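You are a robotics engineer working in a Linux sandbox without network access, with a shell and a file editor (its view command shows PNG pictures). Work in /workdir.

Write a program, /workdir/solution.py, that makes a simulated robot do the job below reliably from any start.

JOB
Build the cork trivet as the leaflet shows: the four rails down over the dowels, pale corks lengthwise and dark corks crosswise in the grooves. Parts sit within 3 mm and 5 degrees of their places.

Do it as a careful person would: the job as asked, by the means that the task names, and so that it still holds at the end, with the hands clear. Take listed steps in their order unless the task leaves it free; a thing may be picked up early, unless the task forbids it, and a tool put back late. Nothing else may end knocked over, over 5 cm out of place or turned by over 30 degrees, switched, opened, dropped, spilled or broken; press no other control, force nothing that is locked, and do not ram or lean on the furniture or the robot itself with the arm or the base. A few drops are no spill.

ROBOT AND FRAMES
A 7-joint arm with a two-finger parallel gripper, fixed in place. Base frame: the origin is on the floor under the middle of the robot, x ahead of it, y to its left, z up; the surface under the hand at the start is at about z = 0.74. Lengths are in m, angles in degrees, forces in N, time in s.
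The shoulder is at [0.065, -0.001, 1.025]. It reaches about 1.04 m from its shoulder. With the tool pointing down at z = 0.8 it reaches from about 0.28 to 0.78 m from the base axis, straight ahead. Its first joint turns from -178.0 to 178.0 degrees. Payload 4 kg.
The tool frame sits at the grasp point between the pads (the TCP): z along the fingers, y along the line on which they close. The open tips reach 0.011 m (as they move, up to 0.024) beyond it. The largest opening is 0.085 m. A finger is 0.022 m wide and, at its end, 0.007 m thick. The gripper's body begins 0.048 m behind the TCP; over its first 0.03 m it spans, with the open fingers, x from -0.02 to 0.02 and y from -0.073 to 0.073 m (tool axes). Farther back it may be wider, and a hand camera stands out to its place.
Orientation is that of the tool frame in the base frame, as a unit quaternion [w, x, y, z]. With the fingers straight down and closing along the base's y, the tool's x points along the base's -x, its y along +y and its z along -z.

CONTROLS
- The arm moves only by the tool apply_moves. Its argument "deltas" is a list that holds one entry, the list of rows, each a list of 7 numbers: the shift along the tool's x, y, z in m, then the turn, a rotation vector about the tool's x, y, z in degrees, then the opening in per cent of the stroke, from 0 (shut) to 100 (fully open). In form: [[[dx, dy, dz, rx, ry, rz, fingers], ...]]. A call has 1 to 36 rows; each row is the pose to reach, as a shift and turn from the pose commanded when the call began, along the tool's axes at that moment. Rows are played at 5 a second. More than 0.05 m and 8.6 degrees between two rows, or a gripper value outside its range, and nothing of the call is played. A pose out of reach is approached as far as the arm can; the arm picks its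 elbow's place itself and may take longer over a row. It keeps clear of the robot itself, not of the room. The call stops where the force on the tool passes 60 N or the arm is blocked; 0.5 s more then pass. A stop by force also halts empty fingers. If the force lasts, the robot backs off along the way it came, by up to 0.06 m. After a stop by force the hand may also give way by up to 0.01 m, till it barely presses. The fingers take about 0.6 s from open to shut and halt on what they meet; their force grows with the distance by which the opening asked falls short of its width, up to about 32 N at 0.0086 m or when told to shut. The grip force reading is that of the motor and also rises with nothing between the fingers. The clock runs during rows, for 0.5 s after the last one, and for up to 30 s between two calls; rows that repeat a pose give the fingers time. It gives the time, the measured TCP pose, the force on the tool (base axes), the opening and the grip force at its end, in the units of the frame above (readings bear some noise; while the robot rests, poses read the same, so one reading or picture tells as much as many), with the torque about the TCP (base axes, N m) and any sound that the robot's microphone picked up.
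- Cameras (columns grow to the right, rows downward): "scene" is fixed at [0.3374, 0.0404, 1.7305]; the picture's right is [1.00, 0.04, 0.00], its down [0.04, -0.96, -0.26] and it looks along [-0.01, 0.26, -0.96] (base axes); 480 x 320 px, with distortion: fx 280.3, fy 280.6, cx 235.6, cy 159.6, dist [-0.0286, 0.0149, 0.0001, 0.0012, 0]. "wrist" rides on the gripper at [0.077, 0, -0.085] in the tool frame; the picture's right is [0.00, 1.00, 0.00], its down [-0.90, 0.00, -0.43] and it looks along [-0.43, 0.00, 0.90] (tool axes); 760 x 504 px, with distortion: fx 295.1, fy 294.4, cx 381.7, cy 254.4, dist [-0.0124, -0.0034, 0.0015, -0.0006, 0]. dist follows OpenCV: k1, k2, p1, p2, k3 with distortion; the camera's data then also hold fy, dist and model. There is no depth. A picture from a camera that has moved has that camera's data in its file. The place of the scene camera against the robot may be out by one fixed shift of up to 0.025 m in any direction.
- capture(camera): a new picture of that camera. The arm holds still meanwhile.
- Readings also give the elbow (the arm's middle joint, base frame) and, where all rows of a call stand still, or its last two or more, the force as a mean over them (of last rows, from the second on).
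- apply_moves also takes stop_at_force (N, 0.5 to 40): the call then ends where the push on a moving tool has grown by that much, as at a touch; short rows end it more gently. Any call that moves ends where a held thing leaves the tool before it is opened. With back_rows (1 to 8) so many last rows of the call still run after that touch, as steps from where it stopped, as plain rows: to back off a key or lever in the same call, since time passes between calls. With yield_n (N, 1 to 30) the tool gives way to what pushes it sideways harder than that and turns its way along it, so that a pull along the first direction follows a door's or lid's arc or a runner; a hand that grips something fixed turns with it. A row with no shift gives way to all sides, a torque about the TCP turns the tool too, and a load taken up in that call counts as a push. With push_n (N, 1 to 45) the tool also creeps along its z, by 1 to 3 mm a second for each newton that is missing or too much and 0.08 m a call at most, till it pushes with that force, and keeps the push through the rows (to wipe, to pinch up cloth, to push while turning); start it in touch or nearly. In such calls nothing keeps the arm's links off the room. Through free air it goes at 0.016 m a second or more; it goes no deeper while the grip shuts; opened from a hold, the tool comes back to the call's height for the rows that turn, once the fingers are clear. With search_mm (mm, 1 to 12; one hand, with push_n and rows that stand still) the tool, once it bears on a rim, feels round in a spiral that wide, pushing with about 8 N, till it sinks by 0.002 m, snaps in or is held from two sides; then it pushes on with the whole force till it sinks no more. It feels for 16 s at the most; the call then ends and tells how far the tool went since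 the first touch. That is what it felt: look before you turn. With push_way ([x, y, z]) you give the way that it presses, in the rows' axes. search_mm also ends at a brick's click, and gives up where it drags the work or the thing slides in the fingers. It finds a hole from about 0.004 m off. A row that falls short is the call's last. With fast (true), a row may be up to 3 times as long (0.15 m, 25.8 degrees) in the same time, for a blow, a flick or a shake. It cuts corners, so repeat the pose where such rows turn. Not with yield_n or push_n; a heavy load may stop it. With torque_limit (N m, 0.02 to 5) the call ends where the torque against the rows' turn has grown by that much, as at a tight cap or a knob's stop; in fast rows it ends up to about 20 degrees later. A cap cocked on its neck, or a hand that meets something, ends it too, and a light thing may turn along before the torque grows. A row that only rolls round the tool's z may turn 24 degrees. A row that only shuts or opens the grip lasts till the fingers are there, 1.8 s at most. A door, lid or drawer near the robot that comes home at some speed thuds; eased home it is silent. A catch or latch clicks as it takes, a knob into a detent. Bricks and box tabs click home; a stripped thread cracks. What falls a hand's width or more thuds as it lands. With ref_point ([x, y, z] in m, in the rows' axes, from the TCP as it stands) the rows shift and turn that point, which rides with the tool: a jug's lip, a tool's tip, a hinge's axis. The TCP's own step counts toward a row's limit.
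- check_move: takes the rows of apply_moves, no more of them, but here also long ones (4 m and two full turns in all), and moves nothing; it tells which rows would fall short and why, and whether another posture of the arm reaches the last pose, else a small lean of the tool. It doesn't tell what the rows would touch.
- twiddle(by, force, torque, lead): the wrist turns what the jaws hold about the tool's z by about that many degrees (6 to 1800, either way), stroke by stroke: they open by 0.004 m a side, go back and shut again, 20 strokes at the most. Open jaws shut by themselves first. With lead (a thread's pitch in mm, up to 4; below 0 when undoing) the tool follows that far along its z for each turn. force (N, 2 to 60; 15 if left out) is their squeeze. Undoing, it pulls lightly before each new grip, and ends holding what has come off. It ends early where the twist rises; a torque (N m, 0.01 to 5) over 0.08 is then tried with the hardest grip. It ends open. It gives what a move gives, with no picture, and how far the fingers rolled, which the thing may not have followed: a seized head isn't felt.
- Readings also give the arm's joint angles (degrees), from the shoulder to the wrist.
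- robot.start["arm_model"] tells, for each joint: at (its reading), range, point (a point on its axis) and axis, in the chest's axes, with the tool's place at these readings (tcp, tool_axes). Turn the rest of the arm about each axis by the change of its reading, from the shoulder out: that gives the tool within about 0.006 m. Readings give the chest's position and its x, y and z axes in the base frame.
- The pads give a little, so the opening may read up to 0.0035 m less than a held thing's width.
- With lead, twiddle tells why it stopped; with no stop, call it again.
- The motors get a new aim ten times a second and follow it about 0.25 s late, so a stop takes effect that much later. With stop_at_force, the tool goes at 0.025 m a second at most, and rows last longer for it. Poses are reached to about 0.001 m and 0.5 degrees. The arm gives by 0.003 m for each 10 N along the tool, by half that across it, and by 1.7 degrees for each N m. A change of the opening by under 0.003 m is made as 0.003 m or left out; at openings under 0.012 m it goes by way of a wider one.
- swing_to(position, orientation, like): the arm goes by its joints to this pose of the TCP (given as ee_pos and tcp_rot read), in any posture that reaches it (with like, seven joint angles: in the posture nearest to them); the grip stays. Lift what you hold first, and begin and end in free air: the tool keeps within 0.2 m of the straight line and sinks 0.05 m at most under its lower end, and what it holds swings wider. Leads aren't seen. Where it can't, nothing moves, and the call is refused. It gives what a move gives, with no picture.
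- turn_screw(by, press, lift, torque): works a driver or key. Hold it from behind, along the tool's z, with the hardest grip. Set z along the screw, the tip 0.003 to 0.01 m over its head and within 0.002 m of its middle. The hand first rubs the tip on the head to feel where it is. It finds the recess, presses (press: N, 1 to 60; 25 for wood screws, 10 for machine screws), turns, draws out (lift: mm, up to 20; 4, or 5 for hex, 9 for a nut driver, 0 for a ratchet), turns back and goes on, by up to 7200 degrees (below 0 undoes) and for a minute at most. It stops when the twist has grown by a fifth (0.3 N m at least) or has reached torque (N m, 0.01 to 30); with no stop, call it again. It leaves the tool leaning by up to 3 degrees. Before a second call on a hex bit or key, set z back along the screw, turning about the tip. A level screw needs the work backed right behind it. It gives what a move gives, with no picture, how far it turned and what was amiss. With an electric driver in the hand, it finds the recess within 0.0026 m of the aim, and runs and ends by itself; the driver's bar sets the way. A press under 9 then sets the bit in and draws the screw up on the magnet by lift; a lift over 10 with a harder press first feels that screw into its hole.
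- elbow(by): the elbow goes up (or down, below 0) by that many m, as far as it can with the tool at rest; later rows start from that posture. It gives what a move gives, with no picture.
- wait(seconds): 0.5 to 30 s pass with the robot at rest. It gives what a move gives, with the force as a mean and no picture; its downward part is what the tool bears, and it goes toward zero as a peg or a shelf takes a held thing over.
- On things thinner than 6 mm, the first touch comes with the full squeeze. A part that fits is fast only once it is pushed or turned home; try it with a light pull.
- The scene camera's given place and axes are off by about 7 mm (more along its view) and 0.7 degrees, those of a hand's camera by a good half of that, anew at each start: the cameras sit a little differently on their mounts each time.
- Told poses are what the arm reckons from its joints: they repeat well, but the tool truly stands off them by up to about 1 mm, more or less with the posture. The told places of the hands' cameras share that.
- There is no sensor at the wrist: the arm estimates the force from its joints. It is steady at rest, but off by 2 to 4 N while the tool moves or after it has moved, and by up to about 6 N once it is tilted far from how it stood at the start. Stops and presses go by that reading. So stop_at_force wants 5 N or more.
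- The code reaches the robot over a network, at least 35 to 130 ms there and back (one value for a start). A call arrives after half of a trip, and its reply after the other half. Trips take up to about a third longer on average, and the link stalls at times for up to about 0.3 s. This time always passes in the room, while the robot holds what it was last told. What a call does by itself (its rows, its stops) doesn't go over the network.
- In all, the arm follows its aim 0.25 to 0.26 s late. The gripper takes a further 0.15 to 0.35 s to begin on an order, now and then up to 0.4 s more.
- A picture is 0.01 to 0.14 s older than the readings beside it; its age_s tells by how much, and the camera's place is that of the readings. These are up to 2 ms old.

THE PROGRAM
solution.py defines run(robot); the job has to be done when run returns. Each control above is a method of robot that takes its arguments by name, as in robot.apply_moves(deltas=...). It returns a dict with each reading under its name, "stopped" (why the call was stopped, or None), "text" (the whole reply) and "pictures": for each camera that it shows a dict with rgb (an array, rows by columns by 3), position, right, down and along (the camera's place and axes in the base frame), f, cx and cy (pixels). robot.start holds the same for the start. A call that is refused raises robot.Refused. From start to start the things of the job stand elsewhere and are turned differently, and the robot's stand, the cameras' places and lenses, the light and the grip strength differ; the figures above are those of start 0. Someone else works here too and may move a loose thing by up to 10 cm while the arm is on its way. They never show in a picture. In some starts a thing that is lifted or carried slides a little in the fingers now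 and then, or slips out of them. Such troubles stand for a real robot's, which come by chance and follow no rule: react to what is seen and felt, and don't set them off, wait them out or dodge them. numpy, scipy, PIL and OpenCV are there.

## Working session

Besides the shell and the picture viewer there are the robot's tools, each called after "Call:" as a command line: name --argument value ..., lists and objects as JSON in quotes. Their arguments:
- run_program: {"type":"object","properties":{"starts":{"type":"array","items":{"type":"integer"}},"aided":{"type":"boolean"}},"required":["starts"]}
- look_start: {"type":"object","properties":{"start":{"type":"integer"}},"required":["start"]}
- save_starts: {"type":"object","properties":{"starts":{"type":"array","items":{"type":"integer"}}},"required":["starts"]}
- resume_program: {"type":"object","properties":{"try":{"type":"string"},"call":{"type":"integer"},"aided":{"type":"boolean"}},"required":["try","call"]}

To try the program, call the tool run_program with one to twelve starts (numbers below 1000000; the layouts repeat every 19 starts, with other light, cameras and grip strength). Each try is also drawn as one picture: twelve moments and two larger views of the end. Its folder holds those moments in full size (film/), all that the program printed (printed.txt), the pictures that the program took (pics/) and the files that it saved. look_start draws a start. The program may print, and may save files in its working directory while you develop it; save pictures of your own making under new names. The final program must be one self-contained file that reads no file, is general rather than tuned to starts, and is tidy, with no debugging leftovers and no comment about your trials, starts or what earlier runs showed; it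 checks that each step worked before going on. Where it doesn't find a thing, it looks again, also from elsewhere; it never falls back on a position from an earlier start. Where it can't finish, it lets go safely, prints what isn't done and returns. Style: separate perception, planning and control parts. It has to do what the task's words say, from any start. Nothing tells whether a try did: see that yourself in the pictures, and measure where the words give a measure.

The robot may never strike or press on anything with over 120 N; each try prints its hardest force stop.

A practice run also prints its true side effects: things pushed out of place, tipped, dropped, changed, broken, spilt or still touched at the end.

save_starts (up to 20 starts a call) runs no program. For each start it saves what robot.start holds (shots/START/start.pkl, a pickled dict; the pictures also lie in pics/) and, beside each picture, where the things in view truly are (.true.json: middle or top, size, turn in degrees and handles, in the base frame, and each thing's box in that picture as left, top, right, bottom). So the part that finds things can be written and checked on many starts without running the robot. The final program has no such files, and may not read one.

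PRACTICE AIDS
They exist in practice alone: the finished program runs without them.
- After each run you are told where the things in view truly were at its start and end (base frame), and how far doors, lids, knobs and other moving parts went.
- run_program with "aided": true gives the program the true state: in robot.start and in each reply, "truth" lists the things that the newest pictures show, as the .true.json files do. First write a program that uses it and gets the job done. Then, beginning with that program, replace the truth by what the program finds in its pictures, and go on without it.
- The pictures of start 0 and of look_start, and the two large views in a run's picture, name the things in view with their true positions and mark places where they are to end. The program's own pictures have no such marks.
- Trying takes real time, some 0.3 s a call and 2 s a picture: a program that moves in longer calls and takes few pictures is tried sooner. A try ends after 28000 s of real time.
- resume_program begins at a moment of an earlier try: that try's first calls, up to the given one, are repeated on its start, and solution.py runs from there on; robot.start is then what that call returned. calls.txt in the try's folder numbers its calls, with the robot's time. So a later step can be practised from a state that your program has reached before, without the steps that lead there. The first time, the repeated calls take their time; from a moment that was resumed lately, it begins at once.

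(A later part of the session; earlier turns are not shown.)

```bash
cd /workdir && cat src/20_perception.py
```

```text
# ======================================================================================
# Perception
# ======================================================================================

TABLE_TINT = (-0.28, 0.20)       # ln(R/G) and ln(G/B) of the green table under neutral light


def ramp(value, zero, one):
    return np.clip((value - zero) / (one - zero), 0, 1)


def likeness(material, rgb):
    """How much balanced colours look like a material, from 0 to 1."""
    log = np.log(np.maximum(rgb, 0) + 4)
    red, yellow, light = log[..., 0] - log[..., 1], log[..., 1] - log[..., 2], rgb[..., 1]
    hue = red - yellow
    if material == "table":
        return ramp(red, -0.08, -0.16) * ramp(yellow, 0.0, 0.08)
    if material == "paper":
        return ramp(np.abs(red) + np.abs(yellow), 0.2, 0.12) * ramp(light, 110, 140)
    wood = ramp(red, 0.03, 0.12) * ramp(yellow, 0.02, 0.1)
    if material == "wood":
        return wood
    if material == "board":
        return wood * ramp(hue, -0.05, -0.11)
    if material == "pale":
        return wood * ramp(yellow, 0.1, 0.18) * ramp(hue, -0.02, -0.08) * ramp(light, 45, 125)
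    return wood * ramp(hue, -0.13, -0.06) * ramp(light, 160, 130)


class View:
    """A picture of the hand camera, with its colours balanced on the green table."""

    def __init__(self, picture, tool, opening, mount, gains=None):
        self.picture, self.tool, self.opening = picture, tool, opening
        u, _, vt = np.linalg.svd(np.stack([picture[k] for k in ("right", "down", "along")], 1))
        self.told = Pose(picture["position"], u @ vt)
        self.camera = self.told @ mount
        raw = np.asarray(picture["rgb"], np.float32)
        self.gains = self.balance(raw) if gains is None else gains
        self.rgb = cv2.GaussianBlur(raw * self.gains, (0, 0), 0.7)
        self.soft = cv2.GaussianBlur(self.rgb, (0, 0), 1.1)
        self.height, self.width = raw.shape[:2]
        self.clear = self.hand_free()

    def amended(self, mount, gains):
        """The same picture, with other knowledge of the camera."""
        return View(self.picture, self.tool, self.opening, mount, gains)

    @staticmethod
    def balance(raw):
        soft = cv2.GaussianBlur(raw, (0, 0), 2)
        green = soft[(soft[..., 1] > 1.15 * soft[..., 0]) & (soft[..., 1] > 1.05 * soft[..., 2])]
        if len(green) < 5000:
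            return np.ones(3, np.float32)
        wanted = 105 * np.exp([TABLE_TINT[0], 0, -TABLE_TINT[1]])
        return ((wanted - 4) / np.median(green, axis=0)).astype(np.float32)

    def hand_free(self):
        """1 where the hand does not hide the scene."""
        mask = np.ones((self.height, self.width), np.uint8)
        for box in finger_boxes(self.opening) + [PALM]:
            pixels = self.project(self.tool.out(box.corners))
            cv2.fillConvexPoly(mask, cv2.convexHull(np.clip(pixels, -5000, 5000).astype(np.int32)), 0)
        return cv2.erode(mask, np.ones((7, 7), np.uint8), borderValue=0).astype(np.float32)

    def project(self, points, camera=None):
        local = (camera or self.camera).into(points)
        depth = np.maximum(local[..., 2], 1e-3)
        x, y = local[..., 0] / depth, local[..., 1] / depth
        k1, k2, p1, p2, k3 = self.picture["dist"]
        r2 = np.minimum(x * x + y * y, 4.0)
        radial = 1 + r2 * (k1 + r2 * (k2 + r2 * k3))
        far = x * x + y * y > 4.0
        xd = np.where(far, x, x * radial + 2 * p1 * x * y + p2 * (r2 + 2 * x * x))
        yd = np.where(far, y, y * radial + p1 * (r2 + 2 * y * y) + 2 * p2 * x * y)
        return np.stack([self.picture["f"] * xd + self.picture["cx"],
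                         self.picture["fy"] * yd + self.picture["cy"]], -1)

    @staticmethod
    def sample(image, pixels):
        """Bilinear samples at an array (rows, columns, 2) of pixel positions."""
        return cv2.remap(image, np.clip(pixels, -1e4, 1e4).astype(np.float32), None, cv2.INTER_LINEAR,
                         borderMode=cv2.BORDER_CONSTANT)

    def sees(self, points, others=()):
        """Which points lie in the picture, hidden neither by the hand nor by other things."""
        seen = self.sample(self.clear, self.project(points)[None])[0] > 0.99
        for other in others:
            seen &= other.entry(self.camera.p, points - self.camera.p) > 0.995
        return seen


@dataclass
class Matches:
    """Model points paired with picture edges: pixels on these edges and their normals."""
    view: View
    points: np.ndarray
    pixels: np.ndarray
    normals: np.ndarray
    lengthwise: np.ndarray      # for each edge point sought: whether it runs along the model's x
    found: np.ndarray           # and whether it was paired

    def misses(self, pose, camera=None):
        return ((self.view.project(pose.out(self.points), camera) - self.pixels) * self.normals).sum(1)


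def match_edges(view, pose, edges, material, reach, others=()):
    """Looks across each visible edge, `reach` metres either way, for the place where the material ends."""
    if len(edges):
        end_on = np.abs((unit(edges.points - pose.into(view.camera.p)) * edges.along).sum(1)) > 0.9
        edges = edges[view.sees(pose.out(edges.points), others) & ~end_on]
    if len(edges) == 0:
        return Matches(view, edges.points, *np.zeros((2, 0, 2)), *np.zeros((2, 0), bool))
    pixels = view.project(pose.out(edges.points))
    along = unit(view.project(pose.out(edges.points + 1e-4 * edges.along)) - pixels)
    normals = along[:, ::-1] * (1, -1)
    outward = view.project(pose.out(edges.points + 1e-4 * edges.off)) - pixels
    normals *= np.where((normals * outward).sum(1) < 0, -1, 1)[:, None]
    span = max(2.0, reach * view.picture["f"] / np.linalg.norm(pose.out(edges.points.mean(0)) - view.camera.p))
    count = int(2 * span) + 8
    offsets = np.arange(-count, count + 1) * 0.5
    grid = pixels[:, None] + offsets[None, :, None] * normals[:, None]
    profile = np.mean([view.sample(view.rgb, grid + k * along[:, None]) for k in (-2, -1, 0, 1, 2)], axis=0)

    def band(values, first, last):
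        """Means over a stretch of the profile, given in half pixels from each candidate place."""
        return np.mean([values[:, 8 + k:values.shape[1] - 8 + k] for k in range(first, last + 1)], axis=0)

    change = band(profile, -2, -1) - band(profile, 1, 2)
    if material == "rib":
        strength = change[..., 0] + change[..., 1]
        score = ramp(strength, 0, 60) ** 0.5 * likeness("board", band(profile, -4, -2))
    else:
        contrast = np.stack([change.mean(-1), 1.5 * (change[..., 0] - change[..., 1]), change[..., 1] - change[..., 2]], -1)
        strength = np.linalg.norm(contrast, axis=-1)
        inside, outside = band(profile, -7, -3), band(profile, 3, 7)
        score = likeness(material, inside) * (1.0 - 0.75 * likeness(material, outside)) * ramp(strength, 1, 16) ** 0.7
    offsets = offsets[8:-8]
    peak = (strength >= np.roll(strength, 1, 1)) & (strength >= np.roll(strength, -1, 1))
    peak[:, [0, -1]] = False
    score = score * peak * (view.sample(view.clear, grid)[:, 8:-8] > 0.99)
    best = np.clip((score * np.exp(-0.35 * (offsets / span) ** 2)).argmax(1), 1, len(offsets) - 2)
    rows = np.arange(len(best))
    before, at, after = (strength[rows, best + k] for k in (-1, 0, 1))
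    shift = offsets[best] + 0.25 * np.clip((before - after) / np.minimum(before - 2 * at + after, -1e-6), -2, 2)
    found = score[rows, best] > 0.15
    return Matches(view, edges.points[found], (pixels + shift[:, None] * normals)[found], normals[found],
                   np.abs(edges.along[:, 0]) > 0.7, found)


def solve(misses, sigmas, scale, start=None, rounds=4):
    """Robust Gauss-Newton over parameters whose prior is zero with the given sigmas."""
    sigmas = np.asarray(sigmas, float)
    x = np.zeros(len(sigmas)) if start is None else start / sigmas
    probes = np.diag(np.minimum(1e-3, 1e-5 / sigmas))
    for _ in range(rounds):
        r = misses(x * sigmas)
        J = np.stack([(misses((x + probe) * sigmas) - r) / probe.sum() for probe in probes], 1)
        weighted = J.T / (scale ** 2 + r ** 2) * 0.25
        x = x - np.linalg.solve(weighted @ J + np.eye(len(x)), weighted @ r + x)
    return x * sigmas


class Fit:
    """A pose with the shares of its visible edges, lengthwise and crosswise, that the pictures confirm."""

    def __init__(self, pose, matches):
        self.pose, self.matches = pose, matches
        sought = np.concatenate([m.lengthwise for m in matches])
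        confirmed = np.concatenate([m.lengthwise[m.found][np.abs(m.misses(pose)) < 1.0] for m in matches])
        self.lengthwise, self.crosswise = ((confirmed == way).sum() / max(8, (sought == way).sum())
                                           for way in (True, False))
        if len(sought) >= 20 and not sought.any():      # seen end on
            self.lengthwise = self.crosswise
        self.support = math.sqrt(self.lengthwise * self.crosswise)


def fit_edges(find_matches, guess, sigmas, reach, prior=None):
    """Moves a guessed pose, by ever narrower searches, till its edges lie on those in the pictures."""
    prior, pose = prior or guess, guess
    reaches = [max(reach * 0.6 ** k, 0.001) for k in range(12) if k < 2 or reach * 0.6 ** (k - 2) > 0.001]
    for reach in reaches:
        matches = find_matches(pose, reach)
        if sum(len(m.points) for m in matches) < 12:
            break
        pose = prior.nudged(solve(lambda step: np.concatenate([m.misses(prior.nudged(step)) for m in matches]),
                                  sigmas, max(0.5, reach * 300), prior.step_to(pose)))
    return Fit(pose, matches)


def part_edges(shape, eye):
    """A part's outline as seen from a point in its frame; for a rail, the rims of holes near enough to see too."""
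    parts = [shape.outline(eye)]
    if shape in RAILS:
        angles = np.linspace(0, 2 * np.pi, 12, endpoint=False)
        spokes = np.c_[np.cos(angles), np.sin(angles), 0 * angles]
        faces = sorted((0, shape.tab_side * RAIL_SIDE / 2))
        for end in (-1, 1):
            middle = np.array([end * shape.hole_x, 0, faces[int(eye[2] > 0)]])
            distance = np.linalg.norm(eye - middle)
            if abs(eye[2]) > distance ** 2 / 0.3:
                rim = middle + spokes * HOLE_RADIUS
                parts.append(Edges(rim, np.cross(UP, spokes), -spokes)[shape.entry(eye, rim - eye) > 0.999])
    return Edges.join(parts)


def fit_part(views, shape, guess, sigmas, reach, others=(), prior=None):
    def find_matches(pose, reach):
        return [match_edges(view, pose, part_edges(shape, pose.into(view.camera.p)), shape.material, reach, others)
                for view in views]
    return fit_edges(find_matches, guess, sigmas, reach, prior)


def board_edges(eye, seated):
    """The edges of the trivet as built so far, seen from a point in its frame, with the material that each bounds."""
    def outline(body):
        edges = body.shape.outline(body.pose.into(eye))
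        return Edges(body.pose.out(edges.points), edges.along @ body.pose.R.T, edges.off @ body.pose.R.T)

    bodies = [Thing(BOARD, Pose())] + [seat for seat in seated if seat.shape in RAILS]
    corks = [seat for seat in seated if seat.shape in CORKS]
    frame = Edges.join([outline(body) for body in bodies])
    rays = frame.beside(eye, 0.0005) - eye
    groups = [("wood", frame[np.isinf(np.min([body.entry(eye, rays) for body in bodies], axis=0))])]
    unshaded = np.all([seat.distance(RIB_EDGES.points) > 0.006 for seat in seated], axis=0)
    groups.append(("rib", RIB_EDGES[unshaded] if seated else RIB_EDGES))
    for cork in corks:
        edges = outline(cork)
        groups.append((cork.shape.material, edges[np.abs(edges.along @ cork.pose.R[:, 0]) > 0.9][::3]))
    return groups


def fit_board(view, guess, sigmas, reach, seated=(), others=()):
    """Fits the trivet: by its outline first, then by the ribs and corks too, which look much alike."""
    groups = board_edges(guess.into(view.camera.p), seated)
    hiding = [Thing(seat.shape, guess @ seat.pose) for seat in seated] + list(others)
    groups = [(material, edges[view.sees(guess.out(edges.points), hiding)]) for material, edges in groups if len(edges)]

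    def find_matches(pose, reach):
        return [match_edges(view, pose, edges, material, reach) for material, edges in groups
                if material == "wood" or reach <= RIB]
    return fit_edges(find_matches, guess, sigmas, reach)


def calibrate(fits, board):
    """From fits in views from all round: the camera's place on its mount, the board's pose, the worst miss."""
    matches = [m for fit in fits for m in fit.matches]
    level, newest = Pose.flat((*board.p[:2], TABLE_Z), board.yaw), matches[-1].view

    def misses(x):
        mounted, pose = Pose().nudged(x[:6]), level.nudged(x[6:])
        return np.concatenate([m.misses(pose, m.view.told @ mounted) for m in matches])

    sigmas = [0.01, 0.01, 0.02] + [1.0] * 3 + [0.05, 0.05, 0.0005, 1e-3, 1e-3, 10.0]
    x = np.r_[newest.told.step_to(newest.camera), np.zeros(6)]
    for scale in (5.0, 2.0, 0.7):
        x = solve(misses, sigmas, scale, x, 5)
    mount, board = Pose().nudged(x[:6]), level.nudged(x[6:])
    return mount, board, max(
        np.median(np.abs(np.concatenate([m.misses(board, m.view.told @ mount) for m in fit.matches]))) for fit in fits)
```

```bash
cd /workdir && cat src/25_detection.py
```

```text
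class TopView:
    """Pictures laid onto the level plane of `frame`; each cell comes from the view that sees it most steeply."""

    def __init__(self, views, frame, half, cell, hiding=()):
        self.views, self.frame, self.cell = views, frame, cell
        x, y = np.meshgrid(*(np.arange(-h, h, cell) for h in half))
        self.points = frame.out(np.stack([x, y, 0 * x], -1))
        self.rgb = np.zeros(x.shape + (3,), np.float32)
        steepest, self.seen = np.full(x.shape, 0.45), np.zeros(x.shape, bool)
        for view in views:
            pixels, rays = view.project(self.points), self.points - view.camera.p
            steep = -unit(rays)[..., 2] * (view.sample(view.clear, pixels) > 0.99)
            better = steep > steepest
            for thing in hiding:
                better[better] = thing.entry(view.camera.p, rays[better]) > 1
            self.rgb[better] = view.sample(view.soft, pixels)[better]
            self.seen[better], steepest[better] = True, steep[better]

    def like(self, material):
        return (likeness(material, self.rgb) * self.seen).astype(np.float32)

    def cells(self, points):
        """Columns and rows under base-frame points."""
        return (self.frame.into(points)[:, :2] - self.frame.into(self.points[0, 0])[:2]) / self.cell

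    def at(self, values, points):
        return View.sample(values.astype(np.float32), self.cells(points)[None])[0]

    def within(self, outline, margin=0.0):
        """Which cells lie inside a convex outline of base-frame points, grown by `margin`."""
        hull = cv2.convexHull(np.round(self.cells(outline)).astype(np.int32))
        mask = cv2.fillConvexPoly(np.zeros(self.seen.shape, np.uint8), hull, 1)
        disc = cv2.getStructuringElement(cv2.MORPH_ELLIPSE, (2 * round(abs(margin) / self.cell) + 1,) * 2)
        return (cv2.dilate if margin > 0 else cv2.erode)(mask, disc) > 0

    def stencil(self, length, width, angle, offset=0.0):
        """A kernel that covers a turned rectangle, shifted sideways by `offset`."""
        reach = math.ceil(0.5 * math.hypot(length, width + 2 * abs(offset)) / self.cell) + 1
        x, y = np.meshgrid(*[np.arange(-reach, reach + 1) * self.cell] * 2)
        c, s = direction(angle)[:2]
        along, across = np.abs(c * x + s * y), np.abs(c * y - s * x - offset)
        return (ramp(along, (length + self.cell) / 2, (length - self.cell) / 2)
                * ramp(across, (width + self.cell) / 2, (width - self.cell) / 2)).astype(np.float32)

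    def peaks(self, scores, angles, least, apart):
        """The poses at which the best score over all angles is a local maximum, best first."""
        best, which = np.max(scores, axis=0), np.argmax(scores, axis=0)
        size = 2 * round(apart / self.cell) + 1
        cells = np.argwhere((best > least) & (best >= cv2.dilate(best, np.ones((size, size), np.uint8))))
        cells = sorted(map(tuple, cells), key=lambda cell: -best[cell])
        return [Pose.flat(self.points[cell], self.frame.yaw + angles[which[cell]]) for cell in cells]

    def rectangles(self, evidence, length, width, least):
        """Where a rectangle of this size is filled by the evidence and stands out from its surroundings."""
        evidence = np.where(self.seen, evidence, 0.3).astype(np.float32)
        angles = np.arange(0, 180, np.clip(math.degrees(0.012 / length) * 1.5, 5, 15))
        scores = []
        for angle in angles:
            outer = self.stencil(length + 0.016, width + 0.016, angle)
            inner = self.stencil(length - 0.002, width - 0.002, angle)
            inner = np.pad(inner, (len(outer) - len(inner)) // 2)
            kernel = inner / inner.sum() - 0.6 * (outer - inner) / (outer - inner).sum()
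            scores.append(cv2.filter2D(evidence, -1, kernel, borderType=cv2.BORDER_CONSTANT))
        return self.peaks(scores, angles, least, 0.45 * width)


def best_view(views, thing):
    """The view that shows most of a thing, and of these the steepest."""
    points = thing.pose.out(thing.shape.skin[::5])
    return max(views, key=lambda view: view.sees(points).mean() + 0.5 * unit(view.camera.p - thing.pose.p)[2])


def find_table(top):
    """The outline of the green table top, or None."""
    green = cv2.morphologyEx((top.like("table") > 0.5).astype(np.uint8), cv2.MORPH_OPEN, np.ones((3, 3)))
    _, labels, stats, _ = cv2.connectedComponentsWithStats(green)
    large = 1 + np.flatnonzero(stats[1:, cv2.CC_STAT_AREA] * top.cell ** 2 > 0.01)
    points = top.points[np.isin(labels, large)]
    return points[cv2.convexHull(points[:, :2].astype(np.float32), returnPoints=False)[:, 0]] if len(points) else None


def find_leaflet(top, table):
    """The leaflet, by the long straight foot, facing the robot, where its white face meets the green table."""
    evidence = top.like("paper") * top.within(table, -0.02) - top.like("table")
    angles, scores = np.arange(0, 360, 2.0), []
    away = unit((top.points - SHOULDER)[..., :2])
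    for angle in angles:
        face, front = (top.stencil(LEAFLET_WIDTH, 0.012, angle, side * 0.008) for side in (1, -1))
        facing = away @ direction(top.frame.yaw + angle + 90)[:2] > 0.55
        scores.append(facing * cv2.filter2D(evidence, -1, (face - front) / (2 * face.sum()), borderType=cv2.BORDER_CONSTANT))
    feet = top.peaks(scores, angles, 0.65, 0.03)
    return Thing(LEAFLET, feet[0].nudged((0, 0, 0, -LEAFLET_LEAN, 0, 0))) if feet else None


def board_places(top, table):
    """Where wooden rectangles of the board's size lie on the table, best first."""
    places = top.rectangles(top.like("wood") * top.within(table), BOARD.length, BOARD.width, 0.5)
    return [Pose.flat((*place.p[:2], TABLE_Z), place.yaw) for place in places[:3]]


def find_board(views, near, table, sigmas, seated=(), others=()):
    """The board's best fit round about a pose in any one of the views, or None. A bare board is tried both ways round."""
    fits = []
    for view in views:
        for place in board_places(TopView([view], near.shifted(UP * RIB_TOP), (0.28, 0.28), 0.002, others), table):
            for half_turn in (0, 180)[:1 if seated else 2]:
                guess = Pose.flat(place.p, near.yaw + wrap(place.yaw - near.yaw, 180) + half_turn)
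                fits.append(fit_board(view, guess, sigmas, 0.01, seated, others))
    return max(fits, key=lambda fit: fit.support, default=None)


def find_room(top, parts):
    """For each cell, how far it is from anything but bare table and the rails that lie on it."""
    free = top.like("table") > 0.5
    for part in parts:
        if part.shape in RAILS and part.is_on_table():
            free |= top.within(part.skin, 0.012)
    free = cv2.morphologyEx(free.astype(np.uint8), cv2.MORPH_CLOSE, np.ones((3, 3)))
    return cv2.distanceTransform(free, cv2.DIST_L2, 5) * top.cell


def colour_along(view, part, stations, others=()):
    """How much the line of a part's top has the part's colour, at those of the stations that are in sight."""
    axis = part.pose.R[:, 0]
    top = part.on_axis(stations) + (UP - axis * axis[2]) * part.shape.width / 2
    return likeness(part.shape.material, view.sample(view.soft, view.project(top)[None]))[0, view.sees(top, others)]


def has_colour(view, part, others=()):
    """Whether the part's top has the part's colour; None if it is hidden."""
    colour = colour_along(view, part, np.linspace(-0.38, 0.38, 15) * part.shape.length, others)
    return bool(colour.mean() > 0.7) if len(colour) >= 5 else None


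def runs_on(view, part):
    """How much the part's colour goes on beyond one of its ends, from 0 to 1."""
    beyond = part.shape.length / 2 + np.linspace(0.005, 0.014, 4)
    return max(colour_along(view, part, end * beyond).sum() / len(beyond) for end in (-1, 1))


def end_mismatch(view, rail, end):
    """The share of the picture round a point in which a rail's silhouette and colour disagree, if it is on green."""
    points = end + np.mgrid[-0.016:0.0161:0.001, -0.016:0.0161:0.001].reshape(2, -1).T @ view.camera.R[:, :2].T
    rgb, seen = view.sample(view.rgb, view.project(points)[None])[0], view.sees(points)
    reddish = ramp(np.log((rgb[:, 0] + 4) / (rgb[:, 1] + 4)), -0.15, 0.05)
    if (seen * (1 - reddish)).sum() < 0.35 * seen.sum():
        return 0.0
    coloured = np.maximum(reddish * ramp(rgb[:, 1], 160, 130), ramp(rgb.max(-1), 35, 20))
    covered = np.isfinite(rail.entry(view.camera.p, points - view.camera.p))
    return (np.abs(covered - coloured) * seen).mean()


def fit_best(views, shape, guesses, sigmas):
    """The best fit from several guesses. A rail is tried on each face; the shape of its ends tells which is right."""
    if shape in CORKS:
        return max((fit_part(views, shape, guess, sigmas, 0.006) for guess in guesses), key=lambda fit: fit.support)
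    fits = [fit_part(views, shape, guess.nudged((0, 0, 0, roll, 0, 0)),
                     np.array(sigmas)[[0, 2, 1, 3, 5, 4]] if roll % 180 else sigmas, 0.006)
            for guess in guesses for roll in (0, 90, 180, 270)]
    best = max(fits, key=lambda fit: fit.support)
    ends = Thing(shape, best.pose).on_axis((-shape.hole_x, shape.hole_x))

    def merit(fit):
        mismatch = np.mean([end_mismatch(view, Thing(shape, fit.pose), end) for view in views for end in ends])
        return fit.support + fit.lengthwise - 15 * mismatch
    return max((fit for fit in fits if fit.support > best.support - 0.3), key=merit)


def leaning(view, part, pitch, height):
    """The pose, at the part's place in the picture, in which it slopes by `pitch` from a height over the table."""
    R = Pose.flat(part.pose.p, part.pose.yaw).nudged((0, 0, 0, 0, pitch, 0)).R
    sight = part.pose.p - view.camera.p
    return Pose(view.camera.p + sight * (TABLE_Z + height + part.shape.depth(R) - view.camera.p[2]) / sight[2], R)


def fit_level(views, part):
    """Fits a part that rests on the table or in a tray, where a cork may also stand on its end."""
    if part.shape in RAILS:
        return fit_best(views, part.shape, [leaning(views[0], part, 0, 0.0)], [0.01, 0.01, 0.001, 0.1, 0.1, 5])
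    lying, standing = (leaning(views[0], part, pitch, 0.003) for pitch in (0, 90))
    return max(fit_best(views, part.shape, [lying], [0.01, 0.01, 0.003, 1e-3, 0.3, 10]),
               fit_best(views, part.shape, [standing], [0.003, 0.01, 0.01, 1e-3, 0.3, 0.3]),
               key=lambda fit: fit.support)


def fit_propped(views, part, heights=(0.002, 0.011, 0.02, 0.029)):
    """Fits a part that may lie on other things, at any slope, from about one of the heights over the table."""
    is_rail = part.shape in RAILS
    guesses = [leaning(views[0], part, pitch, height)
               for height in heights for pitch in ((0, -6, 6) if is_rail else (0, -20, 20, -50, 50, 90))]
    return fit_best(views, part.shape, guesses, [0.01] * 3 + ([10, 5, 5] if is_rail else [1e-3, 15, 10]))


def likely_parts(top, where, shape):
    """Rough poses for parts of a shape in the cells `where`."""
    places = top.rectangles(top.like(shape.material) * where, shape.length, shape.width, 0.3)
    return [Thing(shape, place.shifted(-UP * 0.004)) for place in places[:12]]


def credible(sightings, known=()):
    """Of (view, shape, fit) triples, the parts that are well confirmed and not explained by others; best first."""
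    candidates, parts = [], []
    for view, shape, fit in sightings:
        part = Thing(shape, fit.pose)
        if min(fit.support, fit.lengthwise) > 0.5 and has_colour(view, part) and part.skin[:, 2].min() > TABLE_Z - 0.008:
            candidates.append((fit.support + 0.5 * fit.lengthwise - 0.5 * runs_on(view, part), part, view))
    for _, part, view in sorted(candidates, key=lambda candidate: -candidate[0]):
        if not part.is_explained([*known, *parts], view.camera.p):
            parts.append(part)
    return parts


def find_parts(top, where):
    """The parts that lie in the cells `where`, best first."""
    sightings = []
    for rough in [part for shape in PARTS for part in likely_parts(top, where, shape)]:
        view = best_view(top.views, rough)
        fit = fit_level([view], rough)
        if min(fit.support, fit.lengthwise) <= 0.5:
            fit = fit_propped([view], rough, [0.004])
        sightings.append((view, rough.shape, fit))
    return credible(sightings)


def board_top(view, board):
    return TopView([view], board.shifted(UP * 0.03), (0.21, 0.19), 0.002)


def unexplained(top, before, seated):
    """The cells on and about the trivet that show no seated part, or have changed since `before`."""
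    where = np.ones(top.seen.shape, bool)
    for part in seated:
        where &= ~top.within(part.skin, 0.004)
    if before is not None:
        change = np.abs(np.log(top.rgb + 4) - np.log(before.rgb + 4)).max(-1) * (top.seen & before.seen)
        where |= cv2.GaussianBlur(change, (0, 0), 1.5) > 0.1
    return where & top.within(top.frame.out(BOARD.corners), 0.09)


def find_strays(views, top, where, shape, known):
    """The parts of a shape, other than the known ones, that lie any way in the cells `where`; best first."""
    return credible([(views[0], shape, fit_propped(views, rough)) for rough in likely_parts(top, where, shape)], known)


def is_seated(view, seat, others):
    """Whether a part is seen in its place, within the job's measure; None if the place is hidden."""
    coloured = has_colour(view, seat, others)
    if not coloured:
        return coloured
    fit = fit_part([view], seat.shape, seat.pose, [0.003, 0.003, 0.001, 0.1, 0.5, 3], 0.003, others)
    return bool(fit.lengthwise > 0.35 and Thing(seat.shape, fit.pose).lies_in(seat))


def fit_held(view, shape, expected):
    """The pose of a part in the fingers, which let it slide and tilt only in the plane of the pads; or None."""
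    if shape in CORKS:
        for reach, least in ((0.003, 0.45), (0.009, 0.8)):
            fit = fit_part([view], shape, expected, [0.0003, 0.004, 0.002, 1e-3, 0.5, 0.5], reach)
            _, across, up = expected.into(fit.pose.p)
            if fit.lengthwise > least and abs(across) < 0.01 and -0.01 < up < 0.003:
                return fit.pose
        return None
    fit = fit_part([view], shape, expected, [0.01, 0.0007, 0.0007, 0.3, 3, 0.4], 0.003)
    if fit.support < 0.7:
        fit = max((fit_part([view], shape, expected.nudged((shift, 0, 0, 0, pitch, 0)),
                            [0.01, 0.0007, 0.003, 0.3, 4, 0.4], 0.007)
                   for shift in (0, -0.012, 0.012) for pitch in (0, -8, 8, -16, 16)), key=lambda fit: fit.support)
    return fit.pose if fit.support > 0.55 else None


def on_dowels(pose, seat):
    """Whether a rail at this pose has the dowels of its seat well inside both its holes."""
    shape = seat.shape
    under = (shape.tab_side - 1) * RAIL_SIDE / 4
    holes = seat.pose.into(pose.out([(end * shape.hole_x, 0, under) for end in (-1, 1)]))
    beside = np.hypot(np.abs(holes[:, 0]) - shape.hole_x, holes[:, 1])
    return beside.max() < 0.002 and holes[:, 2].max() < RAIL_SIDE / 2 - 0.002
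```

```bash
cd /workdir && cat src/30_planning.py src/40_control.py
```

```text
# ======================================================================================
# Planning
# ======================================================================================

UPPER_ARM, FOREARM, WRIST_TO_TCP = 0.4208, 0.3143, 0.3095
WRIST_RANGE = (0.255, 0.718)     # of its distance from the shoulder
FINGERS_DOWN = np.diag([-1.0, 1.0, -1.0])
HOVER = 0.08                     # how far over its grasp a part is looked at
RELEASE = 0.007                  # how far the fingers open beyond a part's width to let it go
ROLL_OVER = 52.0                 # a rail that is let go at this roll, its edge on the table, falls onto its next face


@dataclass
class Scene:
    """What is known of the table."""
    table: np.ndarray = None
    leaflet: Thing = None
    board: Pose = None
    seated: list = field(default_factory=list)
    loose: list = field(default_factory=list)
    grid: TopView = None
    room: np.ndarray = None     # for each cell of the grid, how far the bare table reaches round it

    def placed(self, seat):
        return Thing(seat.shape, self.board @ seat.pose)

    def open_seats(self, shape):
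        return [seat for seat in SEATS if seat.shape is shape and seat not in self.seated]

    def next_shape(self):
        return next((shape for shape in PARTS if self.open_seats(shape)), None)

    def missing(self, shape):
        """How many parts of a shape are neither seated nor known to lie loose."""
        return len(self.open_seats(shape)) - sum(part.shape is shape for part in self.loose)

    def on_board(self, part):
        above = self.board.into(part.skin)
        return bool((np.abs(above[:, :2]) < np.array(PLATE_HALF) - 0.002).all(1).any())

    def tall(self):
        return [self.leaflet] if self.leaflet else []

    def leaflet_gap(self, points):
        return self.leaflet.distance(points).min() if self.leaflet else math.inf

    def things(self, but=None):
        """The board and all parts, but for one seat or loose part."""
        return ([Thing(BOARD, self.board)] + [self.placed(seat) for seat in self.seated if seat is not but]
                + [part for part in self.loose if part is not but])

    def obstacles(self, but=None):
        return self.tall() + [Thing(DOWELS, self.board)] + self.things(but)


def azimuth(point):
    return bearing(np.asarray(point) - SHOULDER)


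def hand_pose(point, heading, pitch=0.0, roll=0.0):
    """Fingers down, the camera looking along `heading`; pitch swings the tips that way, roll to its left."""
    return Pose(point, turn((0, 0, heading)) @ turn((0, -pitch, 0)) @ turn((roll, 0, 0)) @ FINGERS_DOWN)


def lean_of(pose):
    """The rotation vector that takes fingers from straight down to where they point."""
    axis = np.cross(-UP, pose.R[:, 2])
    return unit(axis) * math.degrees(math.atan2(np.linalg.norm(axis), -pose.R[2, 2]))


def wrist_of(pose):
    return pose.p - WRIST_TO_TCP * pose.R[:, 2]


def twist_of(pose):
    """About the angle of the last joint: 0 with the camera on the side away from the shoulder."""
    upright = turn(-lean_of(pose)) @ pose.R
    return wrap(bearing(upright[:, 0]) - azimuth(wrist_of(pose)))


def plain_posture(pose):
    """Joint angles with the elbow straight up, near enough to judge a pose and choose a posture by."""
    reach = wrist_of(pose) - SHOULDER
    span = np.clip(np.linalg.norm(reach), *WRIST_RANGE)
    bend = math.degrees(math.acos((span ** 2 - UPPER_ARM ** 2 - FOREARM ** 2) / (2 * UPPER_ARM * FOREARM)))
    lift = math.degrees(math.acos((span ** 2 + UPPER_ARM ** 2 - FOREARM ** 2) / (2 * UPPER_ARM * span)))
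    shoulder = math.degrees(math.atan2(np.hypot(*reach[:2]), reach[2])) - lift
    outward = math.degrees(math.atan2(pose.R[:, 2] @ direction(bearing(reach)), -pose.R[2, 2]))
    return [bearing(reach), shoulder, 0.0, bend, 0.0, 180 - shoulder - bend - outward, twist_of(pose)]


def strain(pose):
    """How awkward a hand pose is for the arm; infinite where it is out of reach."""
    if not WRIST_RANGE[0] < np.linalg.norm(wrist_of(pose) - SHOULDER) < WRIST_RANGE[1]:
        return math.inf
    joints = plain_posture(pose)
    if abs(joints[0]) > 115 or not 6 < joints[5] < 112 or abs(joints[6]) > 172:
        return math.inf
    return (joints[6] / 110) ** 4


@functools.lru_cache(maxsize=32)
def hand_skin(*openings):
    """Points on the hand, in the tool frame, with the fingers at each of the openings."""
    return np.concatenate([box.skin(0.025) for box in HAND_BOXES] + [
        box.skin(0.004 if box.high[2] > tip_reach(opening) - 0.02 else 0.012)
        for opening in openings for box in finger_boxes(opening)])


def clearance(points, obstacles):
    """How near the points come to the table or an obstacle."""
    low = points[points[:, 2] < max(TABLE_Z + 0.09, points[:, 2].min() + 1e-6)]
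    return min([points[:, 2].min() - TABLE_Z] + [
        thing.distance(points if thing.shape is LEAFLET else low).min() for thing in obstacles])


def cheapest(options, extra):
    """Of (cost, option) pairs, the option for which cost plus `extra(option)` is least; None if all are infinite."""
    best, least = None, math.inf
    for cost, option in sorted(options, key=lambda pair: pair[0]):
        if cost >= least:
            break
        cost += extra(option)
        if cost < least:
            best, least = option, cost
    return best


def crowding(gap, least, ample):
    """A cost that is nothing for an ample gap and infinite below the least one."""
    return math.inf if gap < least else 4 * float(ramp(gap, ample, least))


def camera_view(target, distance, heading, pitch=-SIGHT_SLANT, roll=0.0):
    """The hand pose that shows `target` in the part of the picture that the fingers leave free."""
    R = hand_pose((0, 0, 0), heading, pitch, roll).R
    sight = R @ turn((0, -SIGHT_SLANT, 0)) @ UP
    return Pose(np.asarray(target) - distance * sight - R @ CAMERA_AT, R)


def plan_view(target, distance, scene, headings=range(0, 360, 30), pitch=-SIGHT_SLANT):
    """A pose to look at `target` from: at one of the headings and as near to the given pitch as can be."""
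    options = []
    for heading, tilt, roll in itertools.product(headings, (0, -14, 14, -28), (0, -14, 14, -28, 28)):
        pose = camera_view(target, distance, heading, pitch + tilt, roll)
        options.append((0.2 * math.hypot(tilt, roll) + strain(pose), pose))
    return cheapest(options, lambda pose: crowding(scene.leaflet_gap(pose.out(hand_skin(MAX_OPENING))), 0.01, 0.03))


def plan_sweep(number):
    """Poses, high over everything, that show all that is in reach; each sweep has viewpoints of its own."""
    first, radius = ((105, 0.48), (90, 0.56), (97, 0.4))[number % 3]
    targets = [(angle, SHOULDER + radius * direction(angle)) for angle in range(first, -106, -30)]
    return [camera_view((*target[:2], TABLE_Z), 0.46, angle + 270) for angle, target in targets]


def straight_path(start, end):
    return lambda t: start.nudged(t * start.step_to(end))


def arc_path(start, end):
    """Carries the wrist round the shoulder; the hand turns early, the way that its last joint allows."""
    def coordinates(pose):
        wrist = wrist_of(pose) - SHOULDER
        return np.r_[np.hypot(*wrist[:2]), bearing(wrist), pose.p[2], twist_of(pose), lean_of(pose)]

    a, b = coordinates(start), coordinates(end)

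    def at(t):
        radius, angle, z, _, *lean = a + t * (b - a)
        twist = a[3] + min(1.0, t / 0.7) * (b[3] - a[3])
        R = turn(lean) @ hand_pose((0, 0, 0), angle + twist + 180).R
        point = SHOULDER + radius * direction(angle) + WRIST_TO_TCP * R[:, 2]
        return Pose((point[0], point[1], z), R)
    return at


def along_path(path, stride):
    """Poses at most `stride` and a row's turn apart, easing in at the end so that it is met exactly."""
    ts = np.linspace(0, 1, 41)
    poses = [path(t) for t in ts]
    steps = np.array([a.step_to(b) for a, b in zip(poses, poses[1:])])
    cost = np.maximum(np.linalg.norm(steps[:, :3], axis=1) / stride, np.linalg.norm(steps[:, 3:], axis=1) / 7.5)
    spent = np.r_[0, np.cumsum(cost + 1e-9)]
    ease, total = min(0.006 / stride, 0.3), spent[-1]
    if total < 2 * ease:
        return [path(1.0)]
    marks = np.r_[np.linspace(0, total - ease, math.ceil(total - ease) + 1)[1:], total]
    return [path(t) for t in np.interp(marks, spent, ts)]


def plan_route(start, goal, height, skin, scene):
    """Paths up to `height`, over to the goal and down, drawn in toward the robot as far as the leaflet asks."""
    def drawn_in(pose, radius):
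        wrist = (wrist_of(pose) - SHOULDER) * (1, 1, 0)
        return pose.shifted(-unit(wrist) * max(0.0, np.linalg.norm(wrist) - radius))

    def gap(pose):
        return scene.leaflet_gap(pose.out(skin))

    rise, over = (pose.shifted(UP * max(0.0, height - pose.p[2])) for pose in (start, goal))
    needed = min(0.02, gap(rise), gap(over)) - 0.002
    for radius in (1.0, 0.55, 0.48, 0.42, 0.36, 0.3):
        stops = [rise, drawn_in(rise, radius), drawn_in(over, radius), over]
        middle = arc_path(*stops[1:3])
        if all(gap(middle(t)) > needed for t in np.linspace(0, 1, 25)):
            break
    before, after = ([straight_path(a, b) for a, b in zip(poses, poses[1:]) if np.linalg.norm(a.p - b.p) > 5e-4]
                     for poses in ([start] + stops[:2], stops[2:] + [goal]))
    return before + [middle] + after


def upright(part):
    """The roll that turns a part's frame into the like one that points most nearly up, and that frame."""
    up = part.pose.R.T @ UP
    roll = math.degrees(math.atan2(-up[1], up[2]))
    if part.shape in RAILS:
        roll = 90 * round(roll / 90)
    return roll, part.pose.nudged((0, 0, 0, roll, 0, 0))


@dataclass
class Grasp:
    shape: Shape
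    hand: Pose
    hold: Pose          # the part's upright frame in the tool frame
    width: float        # of the part between the pads
    opening: float      # on the way down
    final: bool         # whether the part can go to its seat in this grasp
    roll_over: float = 0.0      # the roll at which it is to be set down


def grasp_options(part):
    """Ways to take a part, with their costs. Leaning ones reach nearer and farther, to fetch it."""
    roll_needed, frame = upright(part)

    def hand(point, heading, pitch, roll, width, rise):
        """The pose in the part's frame with the finger tips `rise` short of its axis."""
        return hand_pose(point, heading, pitch, roll) @ Pose((0, 0, -tip_reach(width) - rise))

    if part.shape in RAILS:
        for heading, shift, pitch, roll, opening in itertools.product(
                (0, 180), (0, 0.02, -0.025, 0.05, -0.05), (0, -18, 18), (0, -8, 8, -16, 16), (0.034, 0.026)):
            square = pitch == roll == 0
            roll_over = np.sign(roll_needed) * ROLL_OVER * square
            point = -direction(heading) * (shift + part.shape.hole_x - 0.5 * (CAMERA_AT[0] + part.shape.hole_x))
            local = hand(point, heading, pitch, roll, RAIL_SIDE, 0.003 if roll_over else 0.001)
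            final = square and not roll_needed and 0 <= shift <= 0.02 and part.is_on_table()
            cost = 10 * (not final) + 5 * (not square) + 0.1 * abs(pitch) + 0.15 * abs(roll) + 60 * abs(shift)
            yield cost + 2 * (opening < 0.03), Grasp(
                part.shape, frame @ local, local.inverse(), RAIL_SIDE, opening, final, roll_over)
        return
    for heading, pitch, rise, opening in itertools.product(
            (90, 270), (0, -12, 12, -24, 24, -36, 36), (0.002, 0.005, 0.0075, 0.0095), (0.064, 0.054)):
        local, unpitched = (hand((0, 0, 0), heading, angle, 0, CORK_LENGTH, rise) for angle in (pitch, 0))
        yield 0.1 * abs(pitch) + 900 * (rise - 0.002) + 2 * (opening < 0.06), Grasp(
            part.shape, frame @ local, unpitched.inverse(), CORK_LENGTH, opening, True)
    spins = range(-180, 180, 30) if abs(frame.R[2, 0]) > 0.9 else (0, -15, 15)
    for heading, pitch, spin, opening in itertools.product((0, 180), range(-52, 53, 13), spins, (0.044, 0.032)):
        local = hand((0, 0, 0), heading, pitch, 0, 2 * CORK_RADIUS, -0.004)
        pose = frame.nudged((0, 0, 0, spin, 0, 0)) @ local
        yield 10 + 0.1 * np.linalg.norm(lean_of(pose)) + 0.05 * abs(pitch) + 2 * (opening < 0.04), Grasp(
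            part.shape, pose, local.inverse(), 2 * CORK_RADIUS, opening, False)


def is_near(pose, other):
    step = pose.step_to(other)
    return np.linalg.norm(step[:3]) < 0.012 and np.linalg.norm(step[3:]) < 8


def plan_grasp(part, obstacles, failed=()):
    """The best grasp that is in reach, clear of the obstacles and unlike those that failed; or None."""
    def difficulty(grasp):
        cost = strain(grasp.hand) + strain(grasp.hand.shifted(UP * HOVER))
        if cost == math.inf:
            return cost
        cost += 6 * sum(is_near(grasp.hand, other) for other in failed)
        points = grasp.hand.out(hand_skin(grasp.opening, grasp.width))
        return cost + crowding(clearance(points, obstacles), 0.0002, 0.005)
    return cheapest(grasp_options(part), difficulty)


def choose_part(scene, failed):
    """The part to take next: first what lies astray on the board, then the handiest of the kind that is due."""
    def order(part):
        return np.linalg.norm(part.pose.p - scene.board.p) - 20 * part.pose.p[2] - 2 * scene.on_board(part)

    def difficulty(part):
        failures = sum(np.linalg.norm((hand.p - part.pose.p)[:2]) < 0.03 for hand in failed)
        return 0.7 * failures + (plan_grasp(part, scene.obstacles(but=part), failed) is None)

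    return cheapest([(order(part), part) for part in scene.loose
                     if part.shape is scene.next_shape() or scene.on_board(part)], difficulty)


def just_clear(hand, skin, obstacles):
    """The hand pose, raised till the fingers clear the table and the obstacles."""
    for lift in np.arange(0, 0.02, 0.0005):
        if clearance(hand.out(skin) + UP * lift, obstacles) > 0.001:
            break
    return hand.shifted(UP * lift)


def plan_flip(seat, grasp, scene):
    """Which way round a held part is to go into its seat, as a turn about the vertical; or None."""
    def difficulty(flip):
        hand = scene.placed(seat).pose @ Pose.flat((0, 0, 0.005), flip) @ grasp.hold.inverse()
        return (strain(hand) + strain(hand.shifted(UP * 0.04))
                + crowding(scene.leaflet_gap(hand.out(hand_skin(grasp.width))), 0.0, 0.03))
    return cheapest([(0, 0), (0, 180)], difficulty)


def plan_rest(grasp, hand, scene, failed=()):
    """A hand pose that sets the held part down on bare table, where it can be taken for its seat; or None."""
    shape, now = grasp.shape, hand @ grasp.hold
    spots = scene.grid.points[::5, ::5][scene.room[::5, ::5] > 0.03]
    radii = np.linalg.norm((spots - SHOULDER)[:, :2], axis=1)
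    spots = [spot for spot in spots[(0.31 < radii) & (radii < 0.62)]
             if all(np.linalg.norm((spot - other)[:2]) > 0.04 for other in failed)]
    obstacles, skin = scene.obstacles(), hand_skin(grasp.width, grasp.width + RELEASE)
    axis = np.linspace(-0.5, 0.5, 9)[:, None] * (shape.length, 0, 0)

    def resting(spot, yaw):
        pose = Pose.flat((*spot[:2], 0), yaw).nudged((0, 0, 0, grasp.roll_over, 0, 0))
        return Thing(shape, pose.shifted(UP * (TABLE_Z + shape.depth(pose.R))))

    def difficulty(place):
        part = resting(*place)
        pose = part.pose @ grasp.hold.inverse()
        cost = crowding(scene.grid.at(scene.room, part.pose.out(axis)).min(), 0.018, 0.05)
        if cost < math.inf:
            cost += strain(pose) + strain(pose.shifted(UP * 0.04))
        if cost < math.inf:
            points = pose.out(skin)
            cost += crowding(min(thing.distance(part.skin).min() for thing in obstacles), 0.012, 0.04)
            cost += crowding(scene.leaflet_gap(points), 0.015, 0.04)
            cost += 6 * (scene.grid.at(scene.room, points[points[:, 2] < TABLE_Z + 0.032]).min() < 0.006)
            cost += 6 * (min(thing.distance(points[points[:, 2] < TABLE_Z + 0.04]).min() for thing in obstacles) < 0.01)
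        return cost

    place = cheapest([(10 * np.linalg.norm((spot - now.p)[:2]) + abs(twist) / 120, (spot, now.yaw + twist))
                      for spot in spots for twist in range(-180, 180, 30)], difficulty)
    if place is None:
        return None
    hand = resting(*place).pose @ grasp.hold.inverse()
    return hand.shifted(-UP * 0.002) if grasp.roll_over else just_clear(hand, skin, [])


# ======================================================================================
# Control
# ======================================================================================

CARRY_LEVEL = TABLE_Z + 0.047    # that finger tips and held parts stay above between places


class Trouble(Exception):
    """A step did not work; the message says what was seen or felt."""


class Arm:
    """Moves the hand through base-frame poses and keeps its newest readings."""

    def __init__(self, robot):
        self.robot, self.reading = robot, robot.start
        self.order, self.grasp = MAX_OPENING, None
        self.mount, self.gains = Pose(), None

    @property
    def pose(self):
        w, x, y, z = self.reading["tcp_rot"]
        return Pose(self.reading["ee_pos"], Rotation.from_quat([x, y, z, w]).as_matrix())

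    @property
    def opening(self):
        return self.reading["grip_width"]

    def look(self):
        reply = self.robot.capture(camera="wrist")
        self.note(reply)
        return View(reply["pictures"]["wrist"], self.pose, self.opening, self.mount, self.gains)

    def held(self):
        return [Thing(self.grasp.shape, self.pose @ self.grasp.hold)] if self.grasp else []

    def note(self, reply):
        """Takes in a reply, and tells when the fingers have lost their part."""
        self.reading = {**self.reading, **reply}
        if self.grasp and ("left the tool" in (reply["stopped"] or "") or self.opening < self.grasp.width - 0.008):
            shape, self.grasp = self.grasp.shape, None
            raise Trouble(f"the {shape.name} slipped out of the fingers")

    def play(self, poses, **options):
        """Goes through the poses, unless a touch that was asked for ends the move."""
        percent = float(np.clip(100 * self.order / MAX_OPENING, 0, 100))
        while poses:
            base, rows = self.pose, []
            for pose in poses[:36]:
                step = base.step_to(pose)
                if rows and np.linalg.norm(step[3:]) > 165:
                    break
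                rows.append([*map(float, step), percent])
            poses = poses[len(rows):]
            try:
                self.note(self.robot.apply_moves(deltas=[rows], **options))
            except self.robot.Refused as refusal:
                raise Trouble(f"a move was refused: {refusal}") from refusal
            if self.reading["stopped"] and options:
                return
            if self.reading["stopped"] or "out of reach" in self.reading["text"]:
                raise Trouble(f"a move was not completed: {self.reading['stopped'] or 'out of reach'}")

    def move(self, goal, stride=0.02):
        self.play(along_path(straight_path(self.pose, goal), stride))

    def rise(self, by):
        self.move(self.pose.shifted(UP * by), 0.015)

    def rise_to(self, height):
        if self.pose.p[2] < height - 0.002:
            self.rise(height - self.pose.p[2])

    def feel(self, goal, force=8.0, way=-UP):
        """Lines up with the goal, then goes that way to it until something is touched; gives what is left to go."""
        first = max(0.0, (goal.p - self.pose.p) @ way - 0.005)
        poses = along_path(straight_path(self.pose, goal.shifted(-way * first)), 0.02)
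        poses += [goal.shifted(-way * left) for left in np.linspace(first, 0, 1 + math.ceil(first / 0.004))[1:]]
        self.play(poses, stop_at_force=force)
        return (goal.p - self.pose.p) @ way

    def wiggle(self, goal, along):
        """Eases down to the goal with small strokes, so that a held part finds its way in; gives what is left to go."""
        height, across = self.pose.p[2] - goal.p[2], np.cross(UP, along)
        self.play([goal.shifted(UP * height * (1 - t) + 0.002 * math.sin(6 * math.pi * t) * along
                                + 0.0008 * math.sin(2 * math.pi * t) * across) for t in np.linspace(0, 1, 25)[1:]] + [goal])
        return self.pose.p[2] - goal.p[2]

    def travel(self, goal, scene):
        """Takes the hand, and what it holds, over the things on the table and round the leaflet."""
        skin = hand_skin(round(self.opening, 2), self.order)
        if self.grasp:
            skin = np.concatenate([skin, self.grasp.hold.out(self.grasp.shape.skin)])
        height = CARRY_LEVEL + max(-(skin @ pose.R.T)[:, 2].min() for pose in (self.pose, goal))
        paths = plan_route(self.pose, goal, height, skin, scene)
        self.play([pose for path in paths for pose in along_path(path, 0.02 if self.grasp else 0.04)])

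    def grip(self, opening):
        self.order = opening
        self.play([self.pose])
        return self.opening

    def release(self, opening):
        self.grasp = None
        self.grip(opening)

    def raise_elbow(self):
        if abs(self.reading["joint angles"][2]) > 20:
            with contextlib.suppress(self.robot.Refused):
                self.note(self.robot.elbow(by=0.2))

    def swing(self, goal):
        """Goes by the joints, into the plain elbow-up posture."""
        x, y, z, w = map(float, Rotation.from_matrix(goal.R).as_quat())
        try:
            self.note(self.robot.swing_to(position=goal.p.tolist(), orientation=[w, x, y, z],
                                          like=[float(angle) for angle in plain_posture(goal)]))
        except self.robot.Refused:
            return False
        return not self.reading["stopped"]
```

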